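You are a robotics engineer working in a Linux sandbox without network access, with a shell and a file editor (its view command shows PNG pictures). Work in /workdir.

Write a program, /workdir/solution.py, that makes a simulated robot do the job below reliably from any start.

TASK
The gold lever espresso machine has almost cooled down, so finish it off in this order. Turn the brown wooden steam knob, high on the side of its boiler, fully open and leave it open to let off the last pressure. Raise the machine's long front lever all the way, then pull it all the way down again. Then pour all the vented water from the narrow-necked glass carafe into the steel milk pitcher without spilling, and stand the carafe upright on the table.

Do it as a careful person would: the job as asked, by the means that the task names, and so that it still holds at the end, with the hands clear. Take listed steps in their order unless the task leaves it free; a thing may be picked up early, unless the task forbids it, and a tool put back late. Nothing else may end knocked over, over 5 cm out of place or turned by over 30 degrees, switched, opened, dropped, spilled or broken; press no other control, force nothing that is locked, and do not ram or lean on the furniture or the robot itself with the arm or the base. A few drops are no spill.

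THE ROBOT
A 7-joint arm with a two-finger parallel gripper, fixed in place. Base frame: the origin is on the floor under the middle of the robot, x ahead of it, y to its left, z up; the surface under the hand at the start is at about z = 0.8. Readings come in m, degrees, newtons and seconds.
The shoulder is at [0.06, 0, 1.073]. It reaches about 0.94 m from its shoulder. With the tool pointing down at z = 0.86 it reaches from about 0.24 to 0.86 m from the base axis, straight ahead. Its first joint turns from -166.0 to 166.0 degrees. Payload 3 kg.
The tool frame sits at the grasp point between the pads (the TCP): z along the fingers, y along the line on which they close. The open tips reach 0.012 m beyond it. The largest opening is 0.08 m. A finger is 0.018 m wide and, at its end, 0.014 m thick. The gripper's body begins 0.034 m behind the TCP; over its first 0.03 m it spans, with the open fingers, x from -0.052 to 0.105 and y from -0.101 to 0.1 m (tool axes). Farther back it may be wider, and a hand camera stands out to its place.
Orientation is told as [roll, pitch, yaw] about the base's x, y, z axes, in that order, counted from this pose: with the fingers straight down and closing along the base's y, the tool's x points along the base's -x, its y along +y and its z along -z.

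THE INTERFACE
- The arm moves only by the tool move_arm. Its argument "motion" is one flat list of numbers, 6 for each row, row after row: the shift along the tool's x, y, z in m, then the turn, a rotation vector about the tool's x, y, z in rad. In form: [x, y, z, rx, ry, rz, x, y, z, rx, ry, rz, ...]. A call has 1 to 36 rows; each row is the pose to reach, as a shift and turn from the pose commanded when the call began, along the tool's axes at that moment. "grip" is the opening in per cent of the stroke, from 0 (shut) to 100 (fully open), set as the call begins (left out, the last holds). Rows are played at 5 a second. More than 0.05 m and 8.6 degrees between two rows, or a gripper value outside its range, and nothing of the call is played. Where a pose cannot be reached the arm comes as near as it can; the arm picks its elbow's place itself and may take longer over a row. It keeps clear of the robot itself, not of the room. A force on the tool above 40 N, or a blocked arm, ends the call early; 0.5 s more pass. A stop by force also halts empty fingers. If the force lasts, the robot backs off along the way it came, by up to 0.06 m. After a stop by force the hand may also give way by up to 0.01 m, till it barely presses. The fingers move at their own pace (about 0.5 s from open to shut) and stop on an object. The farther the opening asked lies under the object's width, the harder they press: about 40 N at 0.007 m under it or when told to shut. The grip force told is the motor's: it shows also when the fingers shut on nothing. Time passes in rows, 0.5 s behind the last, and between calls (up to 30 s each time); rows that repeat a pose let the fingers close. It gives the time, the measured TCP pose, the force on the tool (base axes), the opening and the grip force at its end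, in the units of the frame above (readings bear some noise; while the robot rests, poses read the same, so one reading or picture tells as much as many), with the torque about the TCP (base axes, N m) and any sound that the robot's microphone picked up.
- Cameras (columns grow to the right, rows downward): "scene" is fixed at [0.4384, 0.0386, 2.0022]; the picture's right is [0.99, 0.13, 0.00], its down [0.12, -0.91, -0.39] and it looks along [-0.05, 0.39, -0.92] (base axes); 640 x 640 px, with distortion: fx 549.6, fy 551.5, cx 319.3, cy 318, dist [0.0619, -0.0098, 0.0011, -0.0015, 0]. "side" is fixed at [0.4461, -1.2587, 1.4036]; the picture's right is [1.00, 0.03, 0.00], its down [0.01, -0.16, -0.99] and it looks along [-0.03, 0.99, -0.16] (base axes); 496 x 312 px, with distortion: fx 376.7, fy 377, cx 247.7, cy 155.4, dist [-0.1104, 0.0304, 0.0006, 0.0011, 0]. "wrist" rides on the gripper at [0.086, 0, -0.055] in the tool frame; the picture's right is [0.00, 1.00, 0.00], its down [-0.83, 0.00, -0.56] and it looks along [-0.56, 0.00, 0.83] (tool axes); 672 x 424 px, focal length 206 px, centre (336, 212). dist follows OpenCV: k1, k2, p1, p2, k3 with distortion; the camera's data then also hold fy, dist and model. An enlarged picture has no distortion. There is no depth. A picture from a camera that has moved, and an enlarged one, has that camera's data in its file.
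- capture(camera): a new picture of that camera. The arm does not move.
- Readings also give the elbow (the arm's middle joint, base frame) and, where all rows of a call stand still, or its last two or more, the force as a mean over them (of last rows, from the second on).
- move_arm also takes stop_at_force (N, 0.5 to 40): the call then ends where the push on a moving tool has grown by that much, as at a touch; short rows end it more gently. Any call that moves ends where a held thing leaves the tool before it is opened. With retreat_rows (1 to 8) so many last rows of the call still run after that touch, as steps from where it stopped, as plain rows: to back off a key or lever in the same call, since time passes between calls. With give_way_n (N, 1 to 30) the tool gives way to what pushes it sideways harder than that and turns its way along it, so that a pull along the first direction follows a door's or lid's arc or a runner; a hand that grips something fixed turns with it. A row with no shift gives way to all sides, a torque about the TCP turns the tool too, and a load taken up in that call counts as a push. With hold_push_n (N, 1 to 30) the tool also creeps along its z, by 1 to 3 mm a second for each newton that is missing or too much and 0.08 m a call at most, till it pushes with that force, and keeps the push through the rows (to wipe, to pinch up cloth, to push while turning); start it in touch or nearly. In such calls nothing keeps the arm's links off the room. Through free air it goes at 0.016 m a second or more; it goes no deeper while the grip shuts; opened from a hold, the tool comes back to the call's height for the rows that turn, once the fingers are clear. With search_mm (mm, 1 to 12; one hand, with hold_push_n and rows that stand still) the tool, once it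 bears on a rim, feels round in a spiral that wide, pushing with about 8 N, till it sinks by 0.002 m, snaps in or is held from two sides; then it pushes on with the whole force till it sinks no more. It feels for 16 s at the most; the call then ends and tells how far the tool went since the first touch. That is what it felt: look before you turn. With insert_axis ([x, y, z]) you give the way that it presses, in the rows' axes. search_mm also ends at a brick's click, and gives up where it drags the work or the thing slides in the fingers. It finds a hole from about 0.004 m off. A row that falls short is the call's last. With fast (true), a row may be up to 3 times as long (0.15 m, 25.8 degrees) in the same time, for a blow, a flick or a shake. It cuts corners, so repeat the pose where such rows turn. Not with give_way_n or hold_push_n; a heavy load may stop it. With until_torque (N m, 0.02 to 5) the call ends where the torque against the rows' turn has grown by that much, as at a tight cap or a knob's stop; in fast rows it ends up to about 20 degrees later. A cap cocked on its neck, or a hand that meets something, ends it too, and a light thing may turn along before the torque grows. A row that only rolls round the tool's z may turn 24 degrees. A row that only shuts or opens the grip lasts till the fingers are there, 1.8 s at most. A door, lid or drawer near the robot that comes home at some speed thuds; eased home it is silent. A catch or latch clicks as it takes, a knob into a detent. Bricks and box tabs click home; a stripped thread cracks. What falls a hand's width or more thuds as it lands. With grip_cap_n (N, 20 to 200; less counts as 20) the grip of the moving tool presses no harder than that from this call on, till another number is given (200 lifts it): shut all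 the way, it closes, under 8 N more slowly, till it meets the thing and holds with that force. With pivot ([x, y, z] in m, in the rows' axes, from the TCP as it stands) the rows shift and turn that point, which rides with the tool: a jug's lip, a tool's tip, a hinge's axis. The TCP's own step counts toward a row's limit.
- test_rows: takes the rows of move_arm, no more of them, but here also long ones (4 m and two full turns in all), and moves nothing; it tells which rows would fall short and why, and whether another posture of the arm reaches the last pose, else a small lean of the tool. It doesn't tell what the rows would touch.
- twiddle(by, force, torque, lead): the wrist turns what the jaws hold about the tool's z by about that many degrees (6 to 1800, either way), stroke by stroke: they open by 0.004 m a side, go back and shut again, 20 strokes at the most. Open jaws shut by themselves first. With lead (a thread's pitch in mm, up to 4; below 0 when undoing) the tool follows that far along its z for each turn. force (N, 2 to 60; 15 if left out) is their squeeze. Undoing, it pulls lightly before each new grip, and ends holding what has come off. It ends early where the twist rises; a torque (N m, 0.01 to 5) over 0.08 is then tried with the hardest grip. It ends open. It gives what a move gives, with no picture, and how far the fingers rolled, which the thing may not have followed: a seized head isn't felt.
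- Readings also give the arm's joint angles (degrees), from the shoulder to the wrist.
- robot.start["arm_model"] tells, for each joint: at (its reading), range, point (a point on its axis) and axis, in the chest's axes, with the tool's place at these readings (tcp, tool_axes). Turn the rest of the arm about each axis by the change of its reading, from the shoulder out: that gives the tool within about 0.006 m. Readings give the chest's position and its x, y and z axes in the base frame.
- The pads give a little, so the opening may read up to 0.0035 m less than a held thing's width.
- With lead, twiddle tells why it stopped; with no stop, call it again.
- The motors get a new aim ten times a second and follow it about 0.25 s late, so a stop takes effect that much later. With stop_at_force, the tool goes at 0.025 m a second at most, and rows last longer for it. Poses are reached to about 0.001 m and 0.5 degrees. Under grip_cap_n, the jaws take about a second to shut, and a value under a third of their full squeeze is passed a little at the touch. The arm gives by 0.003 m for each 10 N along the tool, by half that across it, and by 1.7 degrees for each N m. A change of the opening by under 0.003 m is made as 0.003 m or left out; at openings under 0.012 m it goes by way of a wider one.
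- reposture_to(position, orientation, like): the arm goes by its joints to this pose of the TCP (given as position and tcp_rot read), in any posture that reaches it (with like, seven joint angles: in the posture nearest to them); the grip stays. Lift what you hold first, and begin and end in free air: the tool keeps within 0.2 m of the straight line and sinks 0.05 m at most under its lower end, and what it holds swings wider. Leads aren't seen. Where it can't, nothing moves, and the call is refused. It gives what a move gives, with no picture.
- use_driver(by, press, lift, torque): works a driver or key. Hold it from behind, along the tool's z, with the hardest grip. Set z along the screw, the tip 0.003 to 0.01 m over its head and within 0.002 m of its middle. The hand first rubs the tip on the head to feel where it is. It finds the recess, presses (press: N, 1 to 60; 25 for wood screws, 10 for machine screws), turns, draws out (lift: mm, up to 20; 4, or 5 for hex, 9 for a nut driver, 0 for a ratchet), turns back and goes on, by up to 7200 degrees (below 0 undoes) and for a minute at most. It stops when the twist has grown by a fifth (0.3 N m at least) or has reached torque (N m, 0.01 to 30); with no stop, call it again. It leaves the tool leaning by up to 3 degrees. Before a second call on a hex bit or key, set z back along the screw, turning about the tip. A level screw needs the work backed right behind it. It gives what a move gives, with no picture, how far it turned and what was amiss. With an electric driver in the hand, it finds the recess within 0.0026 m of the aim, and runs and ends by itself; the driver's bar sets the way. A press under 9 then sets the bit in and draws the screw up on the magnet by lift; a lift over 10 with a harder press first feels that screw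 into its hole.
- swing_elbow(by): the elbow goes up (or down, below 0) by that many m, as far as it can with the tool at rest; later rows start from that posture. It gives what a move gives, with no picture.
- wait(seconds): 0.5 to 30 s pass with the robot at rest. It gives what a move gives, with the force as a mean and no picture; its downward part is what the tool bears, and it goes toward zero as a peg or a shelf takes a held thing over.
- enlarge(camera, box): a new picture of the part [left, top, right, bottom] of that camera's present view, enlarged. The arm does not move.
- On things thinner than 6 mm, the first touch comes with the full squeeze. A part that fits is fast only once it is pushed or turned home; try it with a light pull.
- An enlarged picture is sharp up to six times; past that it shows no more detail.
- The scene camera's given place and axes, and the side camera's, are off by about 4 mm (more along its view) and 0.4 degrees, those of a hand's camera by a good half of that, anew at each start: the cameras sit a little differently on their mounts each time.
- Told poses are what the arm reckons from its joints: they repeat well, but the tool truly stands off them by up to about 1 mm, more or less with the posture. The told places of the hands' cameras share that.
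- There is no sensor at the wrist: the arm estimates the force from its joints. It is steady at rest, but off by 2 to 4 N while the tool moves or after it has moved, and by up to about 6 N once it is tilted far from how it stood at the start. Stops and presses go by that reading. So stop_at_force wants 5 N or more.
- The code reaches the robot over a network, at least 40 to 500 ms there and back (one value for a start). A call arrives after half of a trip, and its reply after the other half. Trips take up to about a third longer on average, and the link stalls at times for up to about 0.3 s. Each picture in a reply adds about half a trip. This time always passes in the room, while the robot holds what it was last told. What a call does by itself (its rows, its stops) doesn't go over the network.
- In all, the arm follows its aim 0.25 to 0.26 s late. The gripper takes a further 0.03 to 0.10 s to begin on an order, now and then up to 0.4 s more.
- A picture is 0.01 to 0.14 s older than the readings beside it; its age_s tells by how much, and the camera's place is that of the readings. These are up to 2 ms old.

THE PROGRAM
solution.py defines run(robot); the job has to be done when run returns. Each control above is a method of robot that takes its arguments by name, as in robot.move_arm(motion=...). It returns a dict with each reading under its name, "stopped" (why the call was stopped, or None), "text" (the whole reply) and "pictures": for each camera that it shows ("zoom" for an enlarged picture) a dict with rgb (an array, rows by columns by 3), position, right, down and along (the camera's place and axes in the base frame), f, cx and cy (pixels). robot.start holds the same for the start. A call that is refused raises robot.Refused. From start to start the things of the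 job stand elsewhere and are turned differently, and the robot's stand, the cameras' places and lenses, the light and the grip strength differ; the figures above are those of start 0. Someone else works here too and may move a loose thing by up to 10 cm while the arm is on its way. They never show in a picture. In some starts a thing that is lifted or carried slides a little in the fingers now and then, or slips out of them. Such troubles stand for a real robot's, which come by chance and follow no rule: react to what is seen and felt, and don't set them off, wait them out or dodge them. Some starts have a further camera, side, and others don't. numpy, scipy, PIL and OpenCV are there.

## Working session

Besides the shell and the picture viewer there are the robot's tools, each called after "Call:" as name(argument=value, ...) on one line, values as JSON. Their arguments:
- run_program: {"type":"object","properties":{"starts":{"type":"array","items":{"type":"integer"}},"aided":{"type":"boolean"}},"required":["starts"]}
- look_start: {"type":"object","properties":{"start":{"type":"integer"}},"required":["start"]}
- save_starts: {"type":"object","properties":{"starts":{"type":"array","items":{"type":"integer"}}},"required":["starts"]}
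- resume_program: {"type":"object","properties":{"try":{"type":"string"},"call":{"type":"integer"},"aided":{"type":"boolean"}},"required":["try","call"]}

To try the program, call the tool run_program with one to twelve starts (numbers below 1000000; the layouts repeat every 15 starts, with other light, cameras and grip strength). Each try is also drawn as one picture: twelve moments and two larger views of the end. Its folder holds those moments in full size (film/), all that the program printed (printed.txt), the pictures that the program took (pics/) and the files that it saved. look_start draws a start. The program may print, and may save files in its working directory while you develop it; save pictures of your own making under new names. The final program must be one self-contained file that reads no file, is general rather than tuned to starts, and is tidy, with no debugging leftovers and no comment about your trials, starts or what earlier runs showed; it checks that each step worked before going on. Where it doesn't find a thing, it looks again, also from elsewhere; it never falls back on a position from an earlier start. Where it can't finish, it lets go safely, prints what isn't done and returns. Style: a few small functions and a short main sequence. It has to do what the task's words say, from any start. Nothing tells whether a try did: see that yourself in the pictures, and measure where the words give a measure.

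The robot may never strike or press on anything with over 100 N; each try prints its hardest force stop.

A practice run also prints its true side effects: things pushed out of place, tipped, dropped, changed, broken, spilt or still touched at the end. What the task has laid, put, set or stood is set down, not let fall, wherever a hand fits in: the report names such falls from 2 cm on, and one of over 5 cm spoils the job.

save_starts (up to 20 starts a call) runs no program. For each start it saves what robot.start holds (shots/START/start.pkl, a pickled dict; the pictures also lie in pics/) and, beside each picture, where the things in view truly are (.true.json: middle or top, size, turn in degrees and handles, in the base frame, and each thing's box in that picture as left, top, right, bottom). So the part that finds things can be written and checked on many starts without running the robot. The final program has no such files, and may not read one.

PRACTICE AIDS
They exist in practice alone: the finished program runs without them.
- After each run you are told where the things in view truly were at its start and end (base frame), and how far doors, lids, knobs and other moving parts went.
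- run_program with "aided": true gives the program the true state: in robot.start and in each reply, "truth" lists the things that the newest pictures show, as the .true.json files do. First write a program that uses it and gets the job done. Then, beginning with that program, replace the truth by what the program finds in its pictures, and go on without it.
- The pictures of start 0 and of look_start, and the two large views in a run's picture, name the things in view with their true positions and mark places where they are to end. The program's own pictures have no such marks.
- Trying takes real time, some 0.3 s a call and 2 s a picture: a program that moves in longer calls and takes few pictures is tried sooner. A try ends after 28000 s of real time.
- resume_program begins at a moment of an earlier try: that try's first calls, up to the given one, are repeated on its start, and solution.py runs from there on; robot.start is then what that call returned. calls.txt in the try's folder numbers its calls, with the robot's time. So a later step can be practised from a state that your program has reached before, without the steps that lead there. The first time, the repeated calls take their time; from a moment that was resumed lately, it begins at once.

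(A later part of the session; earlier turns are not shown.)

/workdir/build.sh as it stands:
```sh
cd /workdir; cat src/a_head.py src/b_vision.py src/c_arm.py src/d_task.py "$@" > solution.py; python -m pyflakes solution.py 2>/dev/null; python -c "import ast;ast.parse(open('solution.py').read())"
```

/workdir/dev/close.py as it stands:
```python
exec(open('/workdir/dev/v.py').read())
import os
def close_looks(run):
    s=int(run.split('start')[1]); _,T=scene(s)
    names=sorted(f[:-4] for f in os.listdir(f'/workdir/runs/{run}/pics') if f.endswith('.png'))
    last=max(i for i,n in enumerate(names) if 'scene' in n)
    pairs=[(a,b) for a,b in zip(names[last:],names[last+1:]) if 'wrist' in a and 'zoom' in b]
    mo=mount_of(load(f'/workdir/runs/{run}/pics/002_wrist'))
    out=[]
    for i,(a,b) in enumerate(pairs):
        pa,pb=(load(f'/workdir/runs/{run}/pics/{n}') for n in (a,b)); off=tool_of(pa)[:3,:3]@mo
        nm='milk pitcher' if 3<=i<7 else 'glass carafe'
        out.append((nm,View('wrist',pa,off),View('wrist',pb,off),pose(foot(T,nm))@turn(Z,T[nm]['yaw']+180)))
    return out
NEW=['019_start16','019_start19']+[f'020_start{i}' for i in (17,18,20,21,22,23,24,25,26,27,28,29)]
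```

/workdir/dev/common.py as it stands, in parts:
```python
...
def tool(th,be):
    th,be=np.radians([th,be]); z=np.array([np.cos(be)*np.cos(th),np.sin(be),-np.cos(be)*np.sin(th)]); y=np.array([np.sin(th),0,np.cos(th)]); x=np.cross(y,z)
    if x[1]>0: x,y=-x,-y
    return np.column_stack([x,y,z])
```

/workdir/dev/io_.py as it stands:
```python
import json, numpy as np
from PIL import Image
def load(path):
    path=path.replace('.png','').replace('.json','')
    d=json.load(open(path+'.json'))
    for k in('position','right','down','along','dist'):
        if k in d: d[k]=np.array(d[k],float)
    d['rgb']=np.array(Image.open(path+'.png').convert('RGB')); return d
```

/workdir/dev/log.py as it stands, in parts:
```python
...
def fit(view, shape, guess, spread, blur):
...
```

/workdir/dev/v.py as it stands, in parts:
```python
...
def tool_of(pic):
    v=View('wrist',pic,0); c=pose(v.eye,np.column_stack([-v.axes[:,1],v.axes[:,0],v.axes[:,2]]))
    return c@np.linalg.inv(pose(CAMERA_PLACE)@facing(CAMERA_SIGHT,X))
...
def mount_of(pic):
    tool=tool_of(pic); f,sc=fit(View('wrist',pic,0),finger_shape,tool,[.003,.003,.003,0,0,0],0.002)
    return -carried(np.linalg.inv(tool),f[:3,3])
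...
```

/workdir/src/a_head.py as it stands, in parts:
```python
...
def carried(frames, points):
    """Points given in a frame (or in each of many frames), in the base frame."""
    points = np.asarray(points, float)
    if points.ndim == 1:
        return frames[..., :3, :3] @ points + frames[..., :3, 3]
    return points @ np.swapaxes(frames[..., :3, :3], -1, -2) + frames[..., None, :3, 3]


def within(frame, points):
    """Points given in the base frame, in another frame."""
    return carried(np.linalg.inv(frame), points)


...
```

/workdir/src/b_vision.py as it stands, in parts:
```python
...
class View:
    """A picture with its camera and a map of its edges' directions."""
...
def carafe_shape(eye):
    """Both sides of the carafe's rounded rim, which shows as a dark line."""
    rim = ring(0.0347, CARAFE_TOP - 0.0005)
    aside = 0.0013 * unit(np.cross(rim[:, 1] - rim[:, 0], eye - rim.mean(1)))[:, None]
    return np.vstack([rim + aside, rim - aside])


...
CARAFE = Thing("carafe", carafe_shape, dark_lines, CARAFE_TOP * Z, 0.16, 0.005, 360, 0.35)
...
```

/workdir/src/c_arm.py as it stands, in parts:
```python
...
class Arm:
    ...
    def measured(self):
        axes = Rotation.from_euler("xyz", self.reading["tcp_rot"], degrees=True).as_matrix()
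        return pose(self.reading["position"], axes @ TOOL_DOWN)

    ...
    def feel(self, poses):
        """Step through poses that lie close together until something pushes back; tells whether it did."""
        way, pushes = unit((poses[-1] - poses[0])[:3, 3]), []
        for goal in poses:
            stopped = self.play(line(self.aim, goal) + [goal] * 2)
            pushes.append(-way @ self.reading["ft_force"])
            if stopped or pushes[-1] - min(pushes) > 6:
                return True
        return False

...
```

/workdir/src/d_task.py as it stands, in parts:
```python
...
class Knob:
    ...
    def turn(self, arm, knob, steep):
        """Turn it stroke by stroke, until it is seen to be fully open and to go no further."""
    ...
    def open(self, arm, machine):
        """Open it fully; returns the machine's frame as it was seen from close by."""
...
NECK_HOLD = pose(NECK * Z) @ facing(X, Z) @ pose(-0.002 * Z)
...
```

```bash
cd /workdir; cat src/d_task.py; cat dev/log.py; cat dev/t5.py
```

```text
# ---------------------------------------------------------------- the knob

def knob_hold(knob, pitch):
    """The pose that pinches the knob's rim from above its front, camera outward, clear of the steam wand."""
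    return knob @ pose(-0.004 * Y) @ turn(Y, pitch) @ turn(Z, 12) @ facing(X, -Y) @ pose(-0.006 * Z)


def steepest_pitch(arm, knob):
    """The steepest pitch at which the knob can be held without stretching the arm fully."""
    length = np.linalg.norm(arm.points[[1, 4]] - arm.points[3], axis=1).sum()
    wrist = within(arm.tool, arm.points[4])
    for pitch in range(60, 44, -1):
        shoulder = within(knob_hold(knob, pitch), arm.points[1])
        if np.hypot(shoulder[2] - wrist[2], np.hypot(*shoulder[:2]) - np.hypot(*wrist[:2])) < length - 0.007:
            return pitch
    return 44


class Knob:
    """The steam knob, and how far it has been seen to turn from shut."""

    def __init__(self):
        self.angle = 0

    def see(self, arm, knob, spread):
        """Follow its turn by its lobes, which are all alike; returns its place with the machine's axes."""
        close = arm.zoom(arm.look(), knob[:3, 3], 0.08)
        fits = [fit(close, knob_shape, knob @ turn(-Y, angle), [spread] * 3 + [0, 7, 0], 0.002)
                for angle in (0, 20, 40)]
        frame, score = max(fits, key=lambda found: found[1])
        require(score > 0.5, "the steam knob is not where it was seen")
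        self.angle += (bearing(frame[:3, 0] @ knob[:3, [0, 2]]) - self.angle + 20) % KNOB_LOBE - 20
        return pose(frame[:3, 3], knob[:3, :3])

    def turn(self, arm, knob, steep):
        """Turn it stroke by stroke, until it is seen to be fully open and to go no further."""
        farthest, idle = self.angle, 0
        while idle == 0 or self.angle < KNOB_TRAVEL - 2:
            require(idle < 4, "the steam knob sticks")
            length = np.clip(KNOB_TRAVEL + 5 - self.angle, 8, max(9, steep - 40))
            arm.grip(0)
            require(arm.holds(KNOB_WIDTH), "the fingers missed the steam knob")
            arm.play([knob_hold(knob, steep - part) for part in np.linspace(0, length, 16)], until_torque=0.7)
            arm.grip(63)
            arm.go(knob_hold(knob, steep), angle=4)
            self.see(arm, knob, 0.001)
            farthest, idle = (self.angle, 0) if self.angle > farthest + 1.5 else (farthest, idle + 1)

    def open(self, arm, machine):
        """Open it fully; returns the machine's frame as it was seen from close by."""
        knob = machine @ pose(KNOB)
        steep = steepest_pitch(arm, knob)
        way = [knob_hold(knob, steep) @ pose(-back * Z) for back in (0.2, 0.15, 0.1, 0.05, 0)]
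        begin(arm, Room(machine, BODY_BULK + LEVER_BULK), [way + [knob_hold(knob, steep - 11)]])
        arm.go(way[1], grip=63)
        machine, score = fit(arm.look(), machine_shape, machine, [0.008, 0.008, 0.003, 0, 0, 1], 0.005)
        require(score > MACHINE.least, "the machine is not where it was seen")
        try:
            arm.go(knob_hold(machine @ pose(KNOB), steep) @ pose(-0.045 * Z))
            knob = self.see(arm, machine @ pose(KNOB), 0.004)
            steep = steepest_pitch(arm, knob)
            arm.go(knob_hold(knob, steep), step=0.005, stop_at_force=10)
            self.turn(arm, knob, steep)
        finally:
            arm.back_off(63, 0.15)
        return knob @ pose(-KNOB)


# ---------------------------------------------------------------- the lever

def lever_frame(machine, angle):
    return machine @ pose(LEVER_PIVOT) @ turn(Y, angle - LEVER_DROOP)


def lever_hold(machine, angle):
    """The pose that holds the lever's handle when the lever is raised by angle."""
    handle = carried(lever_frame(machine, angle), -LEVER_HOLD * X)
    pitch = 52 + 14 * angle / LEVER_TRAVEL
    return pose(handle, machine[:3, :3]) @ turn(Y, pitch) @ facing(X, -Z) @ pose(-0.0035 * Z)


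def reach_lever(arm, machine):
    """Bring the hand before the lever; returns the machine's frame, turned about the knob as seen from there."""
    way = [lever_hold(machine, 0) @ pose(-back * Z) for back in (0.16, 0.12, 0.08, 0.04)]
    arc = [lever_hold(machine, angle) for angle in np.linspace(0, LEVER_TRAVEL + 2, 9)]
    begin(arm, Room(machine, BODY_BULK + KNOB_BULK), [way + arc])
    arm.go(way[2], grip=80)
    knob, score = fit(arm.look(), lambda eye: machine_shape(eye + KNOB) - KNOB, machine @ pose(KNOB),
                      [0, 0.001, 0, 0, 0, 1], 0.002)
    require(score > MACHINE.least, "the machine is not where it was seen")
    return knob @ pose(-KNOB)


def see_lever(arm, machine):
    """The lever's angle, seen by the hand's camera from before its handle."""
    view, angles = arm.look(), np.arange(-3, LEVER_TRAVEL + 3, 0.25)
    frames = lever_frame(machine, angles)
    scores = [view.match(frame, lever_shape(within(frame, view.eye)), 1.5) for frame in frames]
    require(max(scores) > 0.25, "the lever is not to be seen")
    return angles[np.argmax(scores)]


def move_lever(arm, machine, start, end):
    """Take the held lever from start to the stop at end; tells whether that stop was felt."""
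    way = np.sign(end - start)
    arc = [lever_hold(machine, angle) for angle in np.linspace(start, end - 2 * way, 24)]
    last = [lever_hold(machine, end + way * over) for over in np.arange(-1.75, 3, 0.25)]
    return arm.holds(HANDLE_WIDTH) and not arm.play(arc) and arm.feel(last) and arm.holds(HANDLE_WIDTH)


def work_lever(arm, machine):
    """Raise the lever to its upper stop, pull it to its lower one, and see that it stays there."""
    angle, stops = 0, [LEVER_TRAVEL, 0]
    for _ in range(3):
        arm.go(lever_hold(machine, angle) @ pose(-0.08 * Z))
        try:
            arm.go(lever_hold(machine, angle), step=0.015)
            arm.grip(0)
            while stops and move_lever(arm, machine, angle, stops[0]):
                angle = stops.pop(0)
        finally:
            arm.back_off(80, 0.08)
        angle = see_lever(arm, machine)
        if not stops and angle < 4:
            return
        stops = stops or [0]
    raise Trouble("the lever does not come to its stop")


# ---------------------------------------------------------------- planning the pour

NECK_HOLD = pose(NECK * Z) @ facing(X, Z) @ pose(-0.002 * Z)


def load_of(hold):
    """The carafe's balls in the tool frame, where hold is the tool's pose in the carafe's frame."""
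    return np.column_stack([within(hold, CARAFE_BULK[:, :3]), CARAFE_BULK[:, 3]])


def tipping(side, hold):
    """The carafe's poses at TILTS, tipped toward side with its lip low over a pitcher at the origin."""
    balls = np.vstack([HAND_BULK, load_of(hold)])
    tipped = pose((-0.016, 0, 0)) @ turn(Y, TILTS) @ pose((-CARAFE_RIM, 0, -CARAFE_TOP)) @ turn(Z, -side)
    centres = carried(tipped @ hold, balls[:, :3])
    aside = np.maximum(0, np.linalg.norm(centres[..., :2], axis=-1) - PITCHER_WITH_HANDLE)
    overlap = (balls[:, 3] + LIP_GAP) ** 2 - aside ** 2
    needed = np.where(overlap > 0, np.sqrt(np.abs(overlap)) - centres[..., 2], 0).max(1)
    wanted = np.interp(TILTS, [0, TILTS[FIRST_LOOK], 75], [CARAFE_TOP + CARRY_HEIGHT - PITCHER_TOP, 0.11, 0.018])
    heights = np.maximum(np.maximum.accumulate(needed[::-1])[::-1], wanted)
    return turn(Z, side) @ pose(np.outer(PITCHER_TOP + heights, Z)) @ tipped


def glide(start, place, spin):
    """Straight paths from poses to places, turning about the vertical by spin on the way."""
    parts = np.linspace(0, 1, 14)
    places = start[..., None, :3, 3] + parts[:, None] * (place - start[..., :3, 3])[..., None, :]
    return pose(places, turn(Z, np.multiply.outer(spin, parts))[..., :3, :3] @ start[..., None, :3, :3])


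def plan_pour(arm, room, joints, starts, costs, hold):
    """The best carry and pour from any of several poses of the lifted carafe: its number, the spin and the side."""
    start, spin = (a.ravel() for a in np.meshgrid(np.arange(len(starts)), np.arange(-180, 181, 15), indexing="ij"))
    frames = pose(room.pitcher[:3, 3]) @ turn(Z, bearing(starts[start, :3, 0]) + spin)
    carries = glide(starts[start], carried(frames, CARRY_HEIGHT * Z - 0.02 * X), spin)
    cost, there = rehearse(arm, room, joints[start], carries @ hold, load_of(hold))
    cost += costs[start]
    good, plans = np.argsort(cost)[:250], []
    for side in (-75, -62, -48, 48, 62, 75):
        shape = tipping(side, hold)
        fall = np.interp(90, TILTS, carried(shape @ turn(Z, side), (CARAFE_RIM, 0, CARAFE_TOP))[:, 2]) - PITCHER_TOP
        total = cost[good] + rehearse(arm, room, there[good], frames[good, None] @ shape @ hold, load_of(hold))[0]
        best = good[total.argmin()]
        plans.append((total.min() + 15 * fall + 2 * np.cos(np.radians(side)), start[best], spin[best], side))
    require(np.isfinite(min(plans)[0]), "the arm finds no clear way to pour into the pitcher")
    return min(plans)[1:]


def way_in(stand):
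    """The poses by which the hand comes down behind the carafe and then moves in to its neck."""
    behind = [pose(up * Z) @ stand @ NECK_HOLD @ pose(-0.075 * Z) for up in (0.3, 0.225, 0.15, 0.075, 0)]
    return behind + [stand @ NECK_HOLD @ pose(-0.035 * Z), stand @ NECK_HOLD]


def plan_hold(arm, room, carafe):
    """The carafe's frame, turned the way that the hand should come in, and the posture to begin with."""
    stands = carafe @ turn(Z, np.arange(0, 360, 15))
    which, first, cost, last = entries(arm, room, np.array([way_in(stand) for stand in stands]), 40)
    unlike = [i for i in range(len(which))
              if not np.any((which[:i] == which[i]) & (np.abs(last[:i] - last[i]).max(1) < 0.7))][:50]
    lifts = pose(np.outer(np.linspace(0.05, CARRY_HEIGHT, 3), Z)) @ stands[which[unlike], None]
    lift_cost, lifted = rehearse(arm, room, last[unlike], lifts @ NECK_HOLD)
    best = unlike[plan_pour(arm, room, lifted, lifts[:, -1], cost[unlike] + lift_cost, NECK_HOLD)[0]]
    return stands[which[best]], first[best]


# ---------------------------------------------------------------- the pour

class Load:
    """The carafe in the hand: how it sits there, and the poses that it has passed since it left its stand."""

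    def __init__(self, arm, stand):
        self.arm, self.hold, self.stand, self.trail = arm, NECK_HOLD, stand, []

    def follow(self, view):
        """See how it has slid in the fingers; tells whether the view shows it there."""
        tool = self.arm.measured()
        seen, score = fit(view, lambda eye: within(self.hold, carafe_shape(carried(self.hold, eye))), tool,
                          [0.005, 0.0005, 0.002, 0, 7, 0], 0.003)
        if score > CARAFE.least:
            self.hold = self.hold @ np.linalg.inv(seen) @ tool
        return score > CARAFE.least

    def check(self):
        """Make sure that it is still held; returns the view that shows it."""
        view = self.arm.look()
        require(self.arm.holds(NECK_WIDTH) and self.follow(view), "the carafe is not in the fingers as it should be")
        return view

    def move(self, poses, **pace):
        self.arm.go(*(poses @ self.hold), **pace)
        self.trail += list(poses)
        return self.check()

    def put_back(self):
        """Bring it back the way it came, lower it until the table is felt, and let go gently."""
        self.arm.go(*(passed @ self.hold for passed in self.trail[::-1]), step=0.03, angle=5.5)
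        unsure = 0.006 if self.follow(self.arm.look()) else FIRST_LIFT
        steps = pose(np.outer(np.arange(unsure, -0.02, -0.001), Z)) @ self.stand @ self.hold
        self.arm.go(steps[0], step=0.005)
        require(self.arm.feel(steps[1:]), "the table is not felt under the carafe")
        for opening in np.linspace(self.arm.reading["width"] / 0.0008 + 4, 100, 5):
            self.arm.grip(opening)


def pour(arm, room, load):
    """Lift the carafe, carry it to the pitcher, and tip it slowly until it is empty."""
    load.check()
    for height in (FIRST_LIFT, CARRY_HEIGHT):
        load.move(pose([height * Z]) @ load.stand, step=0.015)
    lifted = load.trail[-1]
    _, spin, side = plan_pour(arm, room, arm.joints()[None], lifted[None], np.zeros(1), load.hold)
    over = pose(room.pitcher[:3, 3], lifted[:3, :3]) @ turn(Z, spin)
    load.move(glide(lifted, (over @ tipping(side, load.hold))[0, :3, 3], spin)[1:], step=0.025, angle=5)
    view = load.move(over @ tipping(side, load.hold)[1:FIRST_LOOK + 1], step=0.015, angle=5.5)
    for stage in range(FIRST_LOOK + 1, len(TILTS)):
        if TILTS[stage] < 90:
            over = see_again(view, PITCHER, over)
        view = load.move(over @ tipping(side, load.hold)[[stage]], step=0.004, angle=1)
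    arm.reading = arm.robot.wait(seconds=2)


def empty_carafe(arm, machine):
    """Find both vessels, pour the one into the other, and see that the carafe stands again."""
    room = Room(machine)
    room.pitcher, views = find(arm, room, PITCHER)
    carafe, more_views = find(arm, room, CARAFE)
    room.clutter = clutter_map(views + more_views, carafe)
    stand, posture = plan_hold(arm, room, carafe)
    arm.swing(posture)
    for stage in (2, 3, 4):
        arm.go(way_in(stand)[stage], step=0.03, grip=100)
        stand = see_again(arm.look(), CARAFE, stand)
    load = Load(arm, stand)
    try:
        arm.go(stand @ NECK_HOLD, step=0.01)
        arm.grip(0)
        pour(arm, room, load)
    finally:
        if arm.holds(NECK_WIDTH):
            load.put_back()
        arm.back_off(100, 0.075)
    arm.go(way_in(stand)[3])
    see_again(arm.look(), CARAFE, stand)


# ---------------------------------------------------------------- the job

def attempt(step, arm, machine=None):
    """Do a step; where it goes wrong with the hand free, look for everything anew and try again."""
    for tried in range(TRIES):
        try:
            if tried or machine is None:
                arm.calibrate()
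                machine, _ = find(arm, Room(machine), MACHINE)
            return step(arm, machine)
        except (Trouble, arm.robot.Refused):
            if tried == TRIES - 1 or arm.holds(NECK_WIDTH):
                raise


def run(robot):
    arm = Arm(robot)
    undone = ["opening the steam knob", "raising and lowering the lever", "pouring and setting down the carafe"]
    try:
        machine = attempt(Knob().open, arm)
        undone.pop(0)
        machine = attempt(reach_lever, arm, machine)
        work_lever(arm, machine)
        undone.pop(0)
        attempt(empty_carafe, arm, machine)
    except (Trouble, robot.Refused) as trouble:
        print(f"Gave up: {trouble}. Not done: {'; '.join(undone)}.")
    if not arm.holds(NECK_WIDTH):
        rise(arm)


# ---- development logging
import pickle, time, traceback, inspect
np.set_printoptions(precision=1, suppress=True, linewidth=200)
OUT, KEEP, KNOWN = [], {}, {}
def say(*a): OUT.append(" ".join(str(x) for x in a))
def caller(n=2): return inspect.stack()[n].function
class Spy:
    def __init__(self, robot): self.r, self.start, self.Refused, self.n = robot, robot.start, robot.Refused, 0
    def __getattr__(self, name):
        def call(**k):
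            r = getattr(self.r, name)(**k); self.n += 1
            for t in r.get("truth", []): KNOWN[t["name"]] = t
            if r.get("stopped"): say("STOP", self.n, r["stopped"], r.get("ft_force"))
            if "out of reach" in r["text"]: say("SHORT", self.n, [l for l in r["text"].split("\n") if "out of reach" in l]); print(OUT[-1])
            if "ft_force" in r: KEEP.setdefault("calls", []).append((self.n, [f.function for f in inspect.stack()[1:5]], r["ft_force"], r["width"], r["finger_force"], r["position"], r["moment"], r["tcp_rot"], r["time_s"]))
            return r
        return call
def true_foot(name):
    t = KNOWN[name]
    return np.array(t["centre"][:2] + [0.8]) + (0.018 * turn(Z, t["yaw"])[:3, 0] if name == "milk pitcher" else 0)
_fit = fit
def fit(view, shape, guess, spread, blur):
    f, sc = _fit(view, shape, guess, spread, blur); who = caller(); err = ""
    try:
        if shape is carafe_shape: err = 1000 * (f[:3, 3] - true_foot("glass carafe"))[:2]
        if shape is pitcher_shape: err = 1000 * (f[:3, 3] - true_foot("milk pitcher"))[:2]
        if shape is machine_shape: err = 1000 * (carried(f, KNOB) - KNOWN["steam knob"]["centre"])
    except KeyError: pass
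    if who != "<listcomp>" and shape is not knob_shape: say("fit", who, shape.__name__, view.camera, f"{sc:.2f}", err)
    return f, sc
_see = Knob.see
def see(self, arm, knob, spread):
    k = _see(self, arm, knob, spread); say("knob", f"{self.angle:.1f}", KNOWN.get("steam knob", {}).get("now"), 1000 * within(arm.measured(), k[:3, 3])); return k
Knob.see = see
_see_lever = see_lever
def see_lever(arm, m):
    a = _see_lever(arm, m); say("lever", a, KNOWN.get("brew lever", {}).get("now")); return a
_feel = Arm.feel
def feel(self, poses):
    n = len(KEEP["calls"]); r = _feel(self, poses); way = unit((poses[-1] - poses[0])[:3, 3])
    say("feel", r, np.array([-way @ c[2] for c in KEEP["calls"][n:]]))
    if KNOWN: self.look(); say("   lever", KNOWN.get("brew lever", {}).get("now"), "carafe z", KNOWN.get("glass carafe", {}).get("foot_top_z"))
    return r
Arm.feel = feel
_go = Arm.go
def go(self, *w, **k):
    n = len(KEEP["calls"]); _go(self, *w, **k); KEEP.setdefault("res", []).append((caller(), 1000 * (self.measured() - self.aim)[:3, 3], len(KEEP["calls"]) - n))
Arm.go = go
_check = Load.check
def check(self):
    v = _check(self); t = KNOWN.get("glass carafe"); tool = self.arm.measured()
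    OUT[-1] += f" hold {1000 * within(self.hold, 0.0705 * Z)} {np.degrees(np.arccos((tool @ np.linalg.inv(self.hold))[2, 2])):.0f} w {self.arm.reading['width']}"
    if t: OUT[-1] += f" true {1000 * within(tool, t['centre'])} {t['tilt']}"
    return v
Load.check = check
_plan_pour = plan_pour
def plan_pour(*a):
    r = _plan_pour(*a); say("plan", r); return r
_clutter_map = clutter_map
def clutter_map(views, carafe):
    m = _clutter_map(views, carafe); KEEP["clutter"] = (m.astype(np.float16), carafe, [(v.camera, dict(v.picture, position=v.eye, rgb=cv2.imencode(".png", v.rgb)[1])) for v in views]); return m
_require = require
def require(holds, trouble):
    if not holds: say("TROUBLE", trouble, [f.function for f in inspect.stack()[1:5]]); print(OUT[-1])
    _require(holds, trouble)
_run = run
def run(robot):
    t = time.process_time()
    try:
        _run(Spy(robot))
    finally:
        say("cpu", round(time.process_time() - t))
        open("log.txt", "w").write("\n".join(OUT) + "\n"); pickle.dump(KEEP, open("keep.pkl", "wb"))
exec(open('/workdir/dev/close.py').read())
rng=np.random.default_rng(0)
def track(view,tool,hold,sp,bl):
    seen,score=fit(view,lambda eye: within(hold,carafe_shape(carried(hold,eye))),tool,sp,bl)
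    return hold@np.linalg.inv(seen)@tool,score
res={}
for run in NEW:
    names=sorted(f[:-4] for f in os.listdir(f'/workdir/runs/{run}/pics') if f.endswith('.png'))
    W=[n for n in names if 'wrist' in n][-16:-1]
    mo=mount_of(load(f'/workdir/runs/{run}/pics/002_wrist'))
    for n in W[::2]:
        p=load(f'/workdir/runs/{run}/pics/{n}'); tool=tool_of(p); v=View('wrist',p,tool[:3,:3]@mo)
        h0,s0=track(v,tool,NECK_HOLD,[0.003,0.0005,0.002,0,6,0],0.002)
        for nm,sp,bl in (('now',[0.003,0.0005,0.002,0,6,0],0.002),('wide',[0.005,0.0005,0.003,0,6,0],0.003)):
            for dz,rot in ((0,0),(.01,0),(.02,0),(0,15),(.01,-15),(0,30)):
                h,s=track(v,tool,h0@pose((-dz,0,0))@turn(Y,rot),sp,bl)
                lip=lambda h:within(h,(0,CARAFE_RIM,CARAFE_TOP))
                res.setdefault((nm,dz,rot),[]).append((1000*np.linalg.norm(lip(h)-lip(h0)),s))
for k,a in res.items():
    a=np.array(a); bad=a[:,0]>4
    print(k,'n',len(a),'err med %.1f p95 %.1f'%(np.median(a[:,0]),np.percentile(a[:,0],95)),'lost',bad.sum(),'lost scores',np.sort(a[bad,1])[::-1][:5].round(2),'min good score %.2f'%a[~bad,1].min())
```

```bash
cd /workdir; cat dev/close.py; cat dev/v.py; ls runs | tail -40; grep "hold" runs/026_start42/log.txt
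```

```text
exec(open('/workdir/dev/v.py').read())
import os
def close_looks(run):
    s=int(run.split('start')[1]); _,T=scene(s)
    names=sorted(f[:-4] for f in os.listdir(f'/workdir/runs/{run}/pics') if f.endswith('.png'))
    last=max(i for i,n in enumerate(names) if 'scene' in n)
    pairs=[(a,b) for a,b in zip(names[last:],names[last+1:]) if 'wrist' in a and 'zoom' in b]
    mo=mount_of(load(f'/workdir/runs/{run}/pics/002_wrist'))
    out=[]
    for i,(a,b) in enumerate(pairs):
        pa,pb=(load(f'/workdir/runs/{run}/pics/{n}') for n in (a,b)); off=tool_of(pa)[:3,:3]@mo
        nm='milk pitcher' if 3<=i<7 else 'glass carafe'
        out.append((nm,View('wrist',pa,off),View('wrist',pb,off),pose(foot(T,nm))@turn(Z,T[nm]['yaw']+180)))
    return out
NEW=['019_start16','019_start19']+[f'020_start{i}' for i in (17,18,20,21,22,23,24,25,26,27,28,29)]
import pickle, glob, sys, json, time
for _f in ('a_head','b_vision','c_arm','d_task'): exec(open(f'/workdir/src/{_f}.py').read())
from PIL import Image
sys.path.insert(0,'/workdir/dev')
from io_ import load
np.set_printoptions(precision=4, suppress=True, linewidth=200)
def logs(run):
    L=pickle.load(open(f'/workdir/runs/{run}/log.pkl','rb'))
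    for l in L: l['pic']['rgb']=cv2.imdecode(l['pic']['rgb'],1)
    return L
def tool_of(pic):
    v=View('wrist',pic,0); c=pose(v.eye,np.column_stack([-v.axes[:,1],v.axes[:,0],v.axes[:,2]]))
    return c@np.linalg.inv(pose(CAMERA_PLACE)@facing(CAMERA_SIGHT,X))
def draw(view,curves,k=2,box=None,col=(0,255,0),im=None,dots=True):
    if im is None: im=cv2.resize(view.rgb,None,fx=k,fy=k,interpolation=cv2.INTER_CUBIC)
    px=(view.pixels(np.asarray(curves))+0.5+0.5j)*k-0.5-0.5j
    for p in px.ravel():
        if np.isfinite(p) and abs(p)<1e4: cv2.circle(im,(int(round(p.real*8)),int(round(p.imag*8))),8,col,-1,cv2.LINE_AA,3)
    return im
def crop(im,view,P,size,k,out=400):
    c=(view.pixels(np.asarray(P,float))+0.5+0.5j)*k; h=size*view.scale(np.asarray(P,float))*k/2; s=out/(2*h)
    return cv2.warpAffine(im,np.array([[s,0,out/2-s*c.real],[0,s,out/2-s*c.imag]]),(out,out),flags=cv2.INTER_AREA if s<1 else cv2.INTER_LINEAR)
def sheet(ims,n,path='/workdir/dev/a.png'):
    h=max(i.shape[0] for i in ims); w=max(i.shape[1] for i in ims); r=-(-len(ims)//n); o=np.zeros((r*h,n*w,3),np.uint8)
    for j,i in enumerate(ims): o[j//n*h:j//n*h+i.shape[0],j%n*w:j%n*w+i.shape[1]]=i
    Image.fromarray(o).save(path)
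def label(im,t): cv2.putText(im,str(t),(3,14),0,0.45,(255,255,0),1,cv2.LINE_AA); return im
def true_machine(T):
    k = T["steam knob"]; ey = -unit(k["axis"])
    return pose(np.array(k["centre"]) + 0.12 * ey - [0, 0, 0.228], np.column_stack([np.cross(ey, Z), ey, Z]))
def mount_of(pic):
    tool=tool_of(pic); f,sc=fit(View('wrist',pic,0),finger_shape,tool,[.003,.003,.003,0,0,0],0.002)
    return -carried(np.linalg.inv(tool),f[:3,3])
def views(run):
    L=logs(run); mo=mount_of(load(f'/workdir/runs/{run}/pics/000_wrist'))
    for l in L: l['view']=View(l['cam'],l['pic'],l['tool'][:3,:3]@mo if l['cam']=='wrist' else np.zeros(3))
    return L
def scene(s):
    v=View('scene',load(f'/workdir/shots/{s}/pics/000_scene'),0)
    return v,{t['name']:t for t in json.load(open(f'/workdir/shots/{s}/pics/000_scene.true.json'))['things']}
def rectify(v,frame,x0,x1,y0,y1,res,grid=0.02):
    gx,gy=np.meshgrid(np.arange(x0,x1,res),np.arange(y1,y0,-res)); P=carried(frame,np.stack([gx,gy,0*gx],-1).reshape(-1,3)).reshape(gx.shape+(3,))
    return sample(v.rgb,v.pixels(P))
def ticks(im,x0,x1,y0,y1,res,grid=0.02):
    im=np.ascontiguousarray(np.clip(im,0,255).astype(np.uint8))
    for x in np.arange(np.ceil(x0/grid)*grid,x1,grid):
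        for y in np.arange(np.ceil(y0/grid)*grid,y1,grid): cv2.circle(im,(int(round((x-x0)/res)),int(round((y1-y)/res))),1,(0,255,255),-1)
        cv2.putText(im,'%d'%round(x*1000),(int((x-x0)/res)-10,12),0,0.35,(255,255,255))
    for y in np.arange(np.ceil(y0/grid)*grid,y1,grid): cv2.putText(im,'%d'%round(y*1000),(0,int((y1-y)/res)+4),0,0.35,(255,255,255))
    return im
def show(v,frame,outline,k=2,im=None,col=(0,255,0)):
    return draw(v,carried(frame,outline.mean(1)),k=k,im=im,col=col)
RUNS=[f'015_start{i}' for i in range(1,6)]+[f'016_start{i}' for i in range(6,16)]
def foot(T,name):
    t=T[name]; return np.array(t["centre"][:2]+[0.8])+(0.018*turn(Z,t["yaw"])[:3,0] if name=="milk pitcher" else 0)
016_start8
016_start9
017_start11
018_start11
019_start16
019_start19
020_start17
020_start18
020_start20
020_start21
020_start22
020_start23
020_start24
020_start25
020_start26
020_start27
020_start28
020_start29
021_start31
021_start38
021_start40
022_start32
023_start25
023_start28
023_start32
023_start36
024_start28
025_start25
025_start28
025_start32
025_start36
025_start38
026_start30
026_start33
026_start34
026_start35
026_start37
026_start39
026_start41
026_start42
fit follow <lambda> wrist 0.61  hold [-34.3  -0.    0.2] 0 w 0.0607 true [-34.8  -0.1   0.2] 0
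fit follow <lambda> wrist 0.60  hold [-34.7   0.1   0.3] 0 w 0.0607 true [-35.7  -0.2  -0.1] 0
fit follow <lambda> wrist 0.68  hold [-34.6   0.3   0.6] 0 w 0.0607 true [-35.2   0.3   0.2] 0
fit follow <lambda> wrist 0.70  hold [-34.5  -0.2   0.4] 0 w 0.0607 true [-35.6   0.1   0. ] 0
fit follow <lambda> wrist 0.58  hold [-34.6  -0.    0.9] 50 w 0.0607 true [-35.4   0.2   0.3] 50
fit follow <lambda> wrist 0.60  hold [-34.6   0.2  -0. ] 58 w 0.0607 true [-35.6  -0.1   0.3] 58
fit follow <lambda> wrist 0.58  hold [-35.3   0.1   0.8] 66 w 0.0607 true [-35.    0.5  -0.2] 66
fit follow <lambda> wrist 0.60  hold [-34.6   0.5  -0.3] 74 w 0.0607 true [-34.9   0.5  -0.2] 74
fit follow <lambda> wrist 0.61  hold [-35.   -0.4  -0.2] 82 w 0.0607 true [-35.4  -0.6   0. ] 82
fit follow <lambda> wrist 0.59  hold [-35.3   0.2   1.6] 89 w 0.0607 true [-35.2   0.6  -0.2] 90
fit follow <lambda> wrist 0.52  hold [-35.6   0.4   0.7] 98 w 0.0607 true [-35.8   0.6   0.7] 98
fit follow <lambda> wrist 0.55  hold [-35.9   0.5   1.5] 107 w 0.0605 true [-35.8   0.3   0.3] 107
fit follow <lambda> wrist 0.65  hold [-35.7   0.1   1. ] 116 w 0.0605 true [-35.6   0.7  -0.1] 116
fit follow <lambda> wrist 0.78  hold [-35.4  -0.1   0.8] 125 w 0.0605 true [-35.7  -0.    0.7] 125
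```

```bash
cd /workdir; tail -12 runs/026_start42/log.txt; for r in runs/026_* runs/020_*; do echo $r; grep -A4 " 125$" $r/log.txt | cut -c1-170 | head -4; done
```

```text
   lever -0.0 carafe z [0.798, 0.948]
fit settle carafe_shape wrist 0.57 [-0.1  0.9]
fit settle carafe_shape wrist 0.53 [-0.1  1.1]
fit settle carafe_shape wrist 0.57 [-0.1  0.8]
fit settle carafe_shape wrist 0.55 [-0.1  1. ]
fit settle carafe_shape wrist 0.23 [-16.3  67.2]
fit settle carafe_shape wrist 0.23 [-15.2  65.4]
fit settle carafe_shape wrist 0.21 [-92.6  73.7]
fit settle carafe_shape wrist 0.19 [-91.7  75.4]
fit settle carafe_shape wrist 0.18 [-34.8  54.8]
fit settle carafe_shape wrist 0.20 [-33.   55.2]
cpu 18
runs/026_start30
runs/026_start33
fit follow <lambda> wrist 0.71  hold [-35.   -0.2  -1.3] 125 w 0.0611 true [-34.6  -0.1   0.4] 125
fit follow <lambda> wrist 0.62 
feel True [-2.4 -2.3 -2.2 -1.9  3.   6.7]
   lever -0.0 carafe z [0.8, 0.942]
runs/026_start34
fit follow <lambda> wrist 0.66  hold [-36.    1.2   1.6] 125 w 0.06 true [-36.4  -0.5   2. ] 125
fit follow <lambda> wrist 0.49 
feel True [-0.7 -0.7 -0.9 -1.  -0.8  0.8  4.5  7.4]
   lever -0.0 carafe z [0.8, 0.942]
runs/026_start35
fit follow <lambda> wrist 0.47  hold [-35.9  -0.3   2.9] 125 w 0.0613 true [-37.1  -0.1   1.4] 125
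fit follow <lambda> wrist 0.59 
feel True [-0.5 -0.4 -0.2 -0.1  1.2  1.7  5.3  9.2]
   lever -0.0 carafe z [0.8, 0.942]
runs/026_start37
runs/026_start39
fit follow <lambda> wrist 0.53  hold [-35.7   0.1   0.2] 125 w 0.0607 true [-34.7   1.7   2.7] 125
fit follow <lambda> wrist 0.59 
feel True [0.5 1.1 1.1 1.1 1.2 5.8 7.1]
   lever 0.0 carafe z [0.8, 0.941]
runs/026_start41
fit follow <lambda> wrist 0.59  hold [-34.6  -0.2   0.6] 125 w 0.0605 true [-35.9   1.2   1.5] 125
fit follow <lambda> wrist 0.50 
feel True [-3.6 -2.8 -2.9 -3.6 -1.5  1.5  3.6]
   lever -0.0 carafe z [0.8, 0.941]
runs/026_start42
fit follow <lambda> wrist 0.78  hold [-35.4  -0.1   0.8] 125 w 0.0605 true [-35.7  -0.    0.7] 125
fit follow <lambda> wrist 0.55 
feel True [-3.2 -3.2 -2.9 -0.5  2.   4.5]
   lever -0.0 carafe z [0.798, 0.948]
runs/020_start17
fit check <lambda> wrist 0.48  hold [-42.3   0.1  -2.6] 125 w 0.0581 true [-43.3   0.8  -2.8] 125
fit check <lambda> wrist 0.50  hold [-41.4   0.8  -5.6] 2 w 0.0581 true [-42.    1.1  -4.5] 1
feel True [-1.6 -1.8 -1.8 -0.2  4.   4.1  8.2]
   lever -0.0 carafe z [0.8, 0.942]
runs/020_start18
runs/020_start20
fit check <lambda> wrist 0.54  hold [-35.6   0.5  -1.1] 125 w 0.0612 true [-36.1   0.4   1.4] 125
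fit check <lambda> wrist 0.67  hold [-39.8  -0.5   3.7] 3 w 0.0592 true [-40.5   0.1   0.9] 1
feel True [-2.4 -2.4 -2.4 -2.4 -0.4  3.   6.3]
   lever 0.1 carafe z [0.799, 0.943]
runs/020_start21
fit check <lambda> wrist 0.66  hold [-35.3  -0.6   0.2] 124 w 0.0602 true [-35.9   0.8  -0.5] 125
fit check <lambda> wrist 0.51  hold [-34.7  -1.6   2.1] 1 w 0.0602 true [-35.4   0.4  -0.3] 1
feel True [-5.7 -5.3 -5.9 -6.  -2.7  0.1]
   lever -0.0 carafe z [0.8, 0.942]
runs/020_start22
runs/020_start23
fit check <lambda> wrist 0.69  hold [-35.8   0.6   0.4] 125 w 0.0607 true [-36.    1.    1.8] 125
fit check <lambda> wrist 0.54  hold [-35.4  -0.6   1.6] 0 w 0.0607 true [-36.   -0.1   2.3] 1
feel True [-2.3 -2.1 -3.1 -2.6 -2.1  3.1]
   lever -0.0 carafe z [0.8, 0.942]
runs/020_start24
runs/020_start25
runs/020_start26
fit check <lambda> wrist 0.57  hold [-36.5   0.9   3.1] 124 w 0.061 true [-34.8  -0.1   1.1] 125
fit check <lambda> wrist 0.53  hold [-34.7   1.3   2. ] 1 w 0.061 true [-34.9   0.1   2.1] 2
feel True [-4.9 -4.5 -4.4 -4.7 -4.5 -5.4  0.1  4.1]
   lever -0.0 carafe z [0.8, 0.941]
runs/020_start27
runs/020_start28
fit check <lambda> wrist 0.69  hold [-35.1  -1.   -0.3] 125 w 0.0607 true [-34.3  -1.2  -1.4] 125
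fit check <lambda> wrist 0.59  hold [-35.4  -0.8   0.6] 1 w 0.0607 true [-35.9   0.1  -0.6] 1
feel True [-0.1 -0.3 -0.7 -1.1 -1.1  0.3  4.6  8.8]
   lever -0.0 carafe z [0.8, 0.941]
runs/020_start29
fit check <lambda> wrist 0.49  hold [-35.3  -0.3  -1.4] 125 w 0.0615 true [-35.6   0.4  -1.9] 125
fit check <lambda> wrist 0.54  hold [-35.3  -0.6   0.1] 1 w 0.0615 true [-35.6  -0.1  -1.4] 1
feel True [ 0.  -0.3 -0.1  0.5  1.6  5.1  8.3]
   lever -0.0 carafe z [0.8, 0.942]
```

```bash
cd /workdir; cat > dev/t6.py <<'EOF'
exec(open('/workdir/dev/close.py').read())
res={}
def track(view,tool,hold):
    sh=lambda eye: within(hold,carafe_shape(carried(hold,eye)))
    return [fit(view,sh,tool,[0.005,0.0005,0.002,0,r,0],0.003) for r in (0,7)]
for run in [f'026_start{i}' for i in (30,33,34,35,37,39,41,42)]+['020_start17','020_start20']:
    names=sorted(f[:-4] for f in os.listdir(f'/workdir/runs/{run}/pics') if f.endswith('.png'))
    W=[n for n in names if 'wrist' in n]
    W=W[-17:-2] if run.startswith('026') else W[-17:-2]
    mo=mount_of(load(f'/workdir/runs/{run}/pics/002_wrist'))
    hold=NECK_HOLD; out=[]
    for n in W:
        p=load(f'/workdir/runs/{run}/pics/{n}'); tool=tool_of(p); v=View('wrist',p,tool[:3,:3]@mo)
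        f=track(v,tool,hold)
        rot=np.degrees(Rotation.from_matrix((np.linalg.inv(tool)@f[1][0])[:3,:3]).as_rotvec()[1])
        out.append(f"{f[0][1]:.2f}{f[1][1]-f[0][1]:+.2f}({rot:.0f})")
        if f[0][1]>0.35: hold=hold@np.linalg.inv(f[0][0])@tool
        for a in (5,-5,10,-10,20):
            if n in W[::3] and f[0][1]>0.35:
                g=track(v,tool,hold@turn(Y,a)); r=np.degrees(Rotation.from_matrix((np.linalg.inv(tool)@g[1][0])[:3,:3]).as_rotvec()[1])
                res.setdefault(a,[]).append((g[0][1],g[1][1]-g[0][1],r))
    print(run,' '.join(out),1000*within(hold,0.0705*Z))
for a,x in res.items():
    x=np.array(x); print(a,'score0',np.percentile(x[:,0],[5,50,95]),'gain',np.percentile(x[:,1],[5,25,50,95]),'rot',np.percentile(x[:,2],[5,50,95]))
EOF
time python dev/t6.py
```

```text
026_start30 0.57+0.00(1) 0.59+0.00(-0) 0.63+0.01(1) 0.61+0.00(1) 0.58+0.01(1) 0.56+0.01(1) 0.57+0.00(-0) 0.61+0.00(1) 0.59+0.01(1) 0.60+0.00(-0) 0.55+0.01(1) 0.53+0.00(-1) 0.48+0.00(1) 0.46+0.00(0) 0.54+0.00(1) [-35.737   -0.4453   0.7483]
026_start33 0.59+0.00(1) 0.63+0.01(-1) 0.61+0.00(1) 0.59+0.01(-1) 0.59+0.00(0) 0.60+0.00(0) 0.59+0.00(-0) 0.54+0.03(-1) 0.56+0.00(-0) 0.58+0.00(0) 0.53-0.00(-0) 0.48+0.02(4) 0.56+0.01(-0) 0.71+0.00(-1) 0.62-0.00(-0) [-35.0559  -0.1014  -0.5804]
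026_start34 0.51+0.00(-0) 0.52-0.00(1) 0.63-0.00(-0) 0.63+0.01(1) 0.57+0.00(2) 0.62+0.00(0) 0.63+0.00(-1) 0.65+0.00(-1) 0.70+0.00(-0) 0.67+0.00(-0) 0.69+0.01(1) 0.70+0.00(0) 0.66+0.01(1) 0.65+0.01(1) 0.47+0.02(1) [-35.6422   0.8408   0.6329]
026_start35 0.58+0.00(0) 0.55+0.00(0) 0.57+0.00(0) 0.63+0.01(1) 0.49+0.01(-1) 0.53+0.00(0) 0.54+0.00(-0) 0.59+0.00(-0) 0.59+0.00(0) 0.53+0.01(0) 0.48+0.01(1) 0.44+0.01(1) 0.45+0.01(1) 0.46+0.01(1) 0.59+0.00(-1) [-42.4707  -0.2313   3.5296]
026_start37 0.58+0.00(0) 0.58+0.02(-1) 0.73+0.00(-0) 0.66+0.00(0) 0.69+0.00(0) 0.69+0.00(-0) 0.67+0.01(1) 0.65+0.01(1) 0.62+0.00(-0) 0.60-0.00(-0) 0.63+0.01(1) 0.62-0.00(-0) 0.66+0.00(-0) 0.66+0.00(1) 0.59+0.00(-0) [-35.259    0.1686   0.1451]
026_start39 0.63+0.00(0) 0.62+0.00(-0) 0.67+0.00(0) 0.72-0.00(-0) 0.56+0.00(1) 0.58+0.02(1) 0.62+0.00(0) 0.64+0.00(0) 0.66+0.00(-0) 0.60+0.00(-0) 0.54+0.00(-1) 0.53+0.00(0) 0.52+0.00(0) 0.53+0.00(-0) 0.59-0.00(-0) [-35.7487  -0.0776   0.1925]
026_start41 0.49+0.00(1) 0.50-0.01(3) 0.70+0.00(1) 0.61+0.01(1) 0.59+0.00(1) 0.54+0.00(-0) 0.59+0.01(2) 0.56+0.01(2) 0.58+0.00(0) 0.51+0.01(2) 0.50+0.03(2) 0.57+0.01(0) 0.60-0.00(0) 0.59-0.01(0) 0.49-0.02(5) [-35.4603  -0.2158   0.3094]
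026_start42 0.61+0.01(-0) 0.59+0.00(-0) 0.68+0.00(-0) 0.70+0.00(-0) 0.58+0.00(0) 0.59+0.00(-0) 0.58+0.00(0) 0.60+0.00(-1) 0.61+0.00(-0) 0.59+0.00(0) 0.52+0.00(0) 0.54+0.01(1) 0.64+0.01(1) 0.78+0.00(1) 0.51+0.04(6) [-37.258    0.5133  -1.3201]
020_start17 0.48+0.00(-0) 0.55+0.00(-0) 0.62+0.01(0) 0.53+0.02(1) 0.59+0.00(-0) 0.57+0.00(-0) 0.54+0.00(-0) 0.57+0.02(-1) 0.61+0.00(-0) 0.61+0.00(-0) 0.53+0.00(0) 0.51+0.00(0) 0.49+0.00(-0) 0.48+0.00(-0) 0.46+0.04(-2) [-43.2878  -0.0867  -3.3863]
020_start20 0.60+0.00(-1) 0.60+0.00(-1) 0.66+0.02(1) 0.72+0.00(1) 0.64+0.00(0) 0.66+0.02(1) 0.72+0.00(0) 0.73+0.00(0) 0.72+0.00(0) 0.62+0.00(-0) 0.60+0.01(1) 0.56+0.00(-0) 0.52+0.01(-1) 0.53+0.01(-1) 0.64+0.03(2) [-40.0596  -0.0199   0.4109]
5 score0 [0.3828 0.4641 0.5687] gain [0.0876 0.1038 0.1187 0.1764] rot [4.1497 5.164  5.8768]
-5 score0 [0.4483 0.5216 0.5966] gain [0.0276 0.0508 0.0686 0.1241] rot [-5.8992 -4.8079 -3.9559]
10 score0 [0.2841 0.3351 0.3917] gain [0.1695 0.2236 0.2559 0.3258] rot [ 9.0931 10.1079 11.3106]
-10 score0 [0.3876 0.4446 0.5048] gain [0.0748 0.1202 0.1503 0.2187] rot [-10.6581  -9.8546  -8.7819]
20 score0 [0.144  0.2191 0.3537] gain [0.1564 0.3035 0.352  0.4465] rot [19.3805 20.6314 21.9127]
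real	0m23.686s
user	0m23.431s
sys	0m0.324s
```

```bash
cd /workdir; python - <<'EOF'
p='src/d_task.py'; s=open(p).read()
old=s[s.index('        """See how it has slid in the fingers; tells'):s.index('        if score > CARAFE.least:\n            self.hold')]
new='''        """See how it has slid, or clearly swung, in the fingers; tells whether the view shows it there."""
        def shape(eye):
            return within(self.hold, carafe_shape(carried(self.hold, eye)))

        tool = self.arm.measured()
        slid, swung = (fit(view, shape, tool, [0.005, 0.0005, 0.002, 0, swing, 0], 0.003) for swing in (0, 7))
        seen, score = swung if swung[1] > slid[1] + 0.06 else slid
'''
s=s.replace(old,new); open(p,'w').write(s)
p='src/c_arm.py'; s=open(p).read()
s=s.replace("pushes[-1] - min(pushes) > 6","pushes[-1] - np.quantile(pushes, 0.25) > 5"); open(p,'w').write(s)
EOF
grep -h "^feel" runs/026_*/log.txt runs/020_*/log.txt | cut -c1-150 | head -70; sh build.sh dev/log.py; awk 'length>120' src/*
```

```text
feel True [ 9.   9.8  9.8  8.8  9.4  9.2  9.   8.5  7.1  7.3 12.  16.9]
feel True [1.  0.4 0.8 0.5 0.7 1.2 0.3 0.8 0.3 1.8 4.5 7.1]
feel True [-3.6 -3.  -3.  -3.2 -2.6 -1.7  2.6]
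feel True [ 5.3  5.7  6.1  6.1  6.6  5.8  6.   6.   5.7  5.8 10.9 15.1]
feel True [3.3 4.  2.9 3.  3.5 1.8 3.4 3.7 4.3 7.7 9.7]
feel True [-2.4 -2.3 -2.2 -1.9  3.   6.7]
feel True [ 5.7  5.7  5.3  5.9  6.   6.4  6.3  6.2  5.6  6.5  8.8 12. ]
feel True [0.9 2.  2.3 0.9 0.4 2.3 1.9 1.3 2.  6.2 8.3]
feel True [-0.7 -0.7 -0.9 -1.  -0.8  0.8  4.5  7.4]
feel True [ 4.4  3.8  5.9  4.8  6.   6.7  6.1  6.7  5.4  5.6  7.9 15.1]
feel True [ 0.3  0.7  1.2  0.4  1.3  1.8  2.9  2.5  4.2  4.8 10.8]
feel True [-0.5 -0.4 -0.2 -0.1  1.2  1.7  5.3  9.2]
feel True [4.7 4.9 4.6 4.9 5.3 5.3 4.7 5.  1.  4.6 9.9]
feel True [3.  2.8 2.7 2.3 2.6 3.1 2.5 0.7 2.3 3.8 5.8 8. ]
feel True [-1.7 -2.1 -2.6 -2.5 -2.3  2.4  2.7  5.5]
feel True [ 6.8  6.7  5.9  5.8  5.4  5.7  5.9  5.9  6.   6.4 10.8 14.2]
feel True [0.9 1.4 1.5 1.9 2.  1.4 2.1 0.3 1.8 4.2 5.1 9.9]
feel True [0.5 1.1 1.1 1.1 1.2 5.8 7.1]
feel True [ 5.9  5.7  6.2  3.9  5.8  6.2  4.7  4.2  5.1  5.   9.3 15.9]
feel True [ 0.5  0.8  1.   0.6  0.6  0.1  0.6  0.1 -0.5  2.   4.5  6.5]
feel True [-3.6 -2.8 -2.9 -3.6 -1.5  1.5  3.6]
feel True [ 5.1  5.3  5.7  5.7  5.6  5.3  5.2  5.1  4.4  4.7  5.1 10.3 15.1]
feel True [ 2.1  2.5  1.5  1.9  1.6  1.6  1.6  1.6  2.9  5.   7.1 11.7]
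feel True [-3.2 -3.2 -2.9 -0.5  2.   4.5]
feel True [ 7.2  7.   7.3  7.1  6.8  7.5  7.3  7.1  7.6  7.4  7.8 10.2 15.6]
feel True [0.3 0.9 1.1 0.4 0.6 0.  0.5 1.7 3.8 5.6 9.5]
feel True [-1.6 -1.8 -1.8 -0.2  4.   4.1  8.2]
feel True [ 6.1  6.2  6.7  5.5  4.7  4.3  4.8  6.   5.7 11.1]
feel True [3.4 3.9 4.  4.  4.1 2.7 4.5 3.1 3.6 3.8 7.2 9.2]
feel True [-2.1 -2.2 -3.2 -2.8 -2.7  1.6  4.2]
feel True [ 4.4  5.3  5.8  5.8  5.5  5.2  5.4  6.   5.7  5.5 13.7]
feel True [ 2.3  2.3  1.7  2.5  2.6 -0.4  1.9  2.4  2.5  2.1  6.2]
feel True [-2.4 -2.4 -2.4 -2.4 -0.4  3.   6.3]
feel True [ 6.9  6.8  6.3  6.4  6.6  5.8  5.4  5.6  6.2  6.4  7.8 14. ]
feel True [1.3 1.5 1.4 1.2 1.2 1.8 2.2 1.9 5.8 8.9]
feel True [-5.7 -5.3 -5.9 -6.  -2.7  0.1]
feel True [ 9.   9.3  9.6  9.1  9.2  8.6  8.8  7.8  9.4 10.9 18.6]
feel True [ 0.5  0.9  0.7 -0.1  1.   1.1  0.9  1.5  1.1  2.5  5.   6.9]
feel True [-2.8 -2.3 -2.4 -2.2 -2.4 -0.3  0.1  5.6]
feel True [5.1 4.6 5.  2.9 2.9 3.  3.3 4.2 1.6 3.9 3.1 9.9]
feel True [1.4 1.2 2.9 2.7 2.1 0.3 1.4 2.1 2.9 3.9 8.5]
feel True [-2.3 -2.1 -3.1 -2.6 -2.1  3.1]
feel True [6.7 7.  4.4 6.1 6.8 6.8 6.6 1.4 5.5 7.6]
feel True [2.9 2.2 2.4 2.7 2.  2.4 2.6 2.8 3.1 3.9 6.6 8.5]
feel True [ 1.3  1.4  1.5  1.6  2.4  7.2 11. ]
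feel True [4.9 5.  5.1 1.  4.  3.7 3.1 3.1 3.  8. ]
feel True [3.3 3.  2.5 2.7 2.5 1.8 2.3 1.9 2.  2.3 3.  8.3]
feel True [-4.7 -4.6 -4.4 -4.5 -3.7  0.2  3.9]
feel True [ 4.6  5.   5.3  5.   4.7  4.2  3.8  4.8  4.6  6.5  8.8 14. ]
feel True [1.7 2.9 1.5 1.4 1.3 0.7 1.1 1.1 0.8 4.  6.5 8.1]
feel True [-4.9 -4.5 -4.4 -4.7 -4.5 -5.4  0.1  4.1]
feel True [ 5.4  5.2  6.9  5.9  5.6  5.8  6.2  6.2  6.2 10.5 15.2]
feel True [2.1 3.  4.  3.2 3.1 2.3 0.9 1.7 1.4 5.  7.2]
feel True [1.6 1.3 1.2 0.2 3.3 6.  8.4]
feel True [ 4.7  3.8  4.5  5.3  4.8  5.2  4.4  4.6  4.8  4.8  4.7  8.4 14.8]
feel True [1.6 1.5 1.9 1.5 1.6 1.7 1.6 1.3 1.6 4.3 6.5 8.7]
feel True [-0.1 -0.3 -0.7 -1.1 -1.1  0.3  4.6  8.8]
feel True [ 7.4  7.6  8.2  7.6  7.3  8.2  8.2  8.1  7.3  8.   8.2 15.7]
feel True [ 3.   4.1  3.2  3.7  2.8  3.4  2.4  2.8  4.7  7.8 10. ]
feel True [ 0.  -0.3 -0.1  0.5  1.6  5.1  8.3]
```

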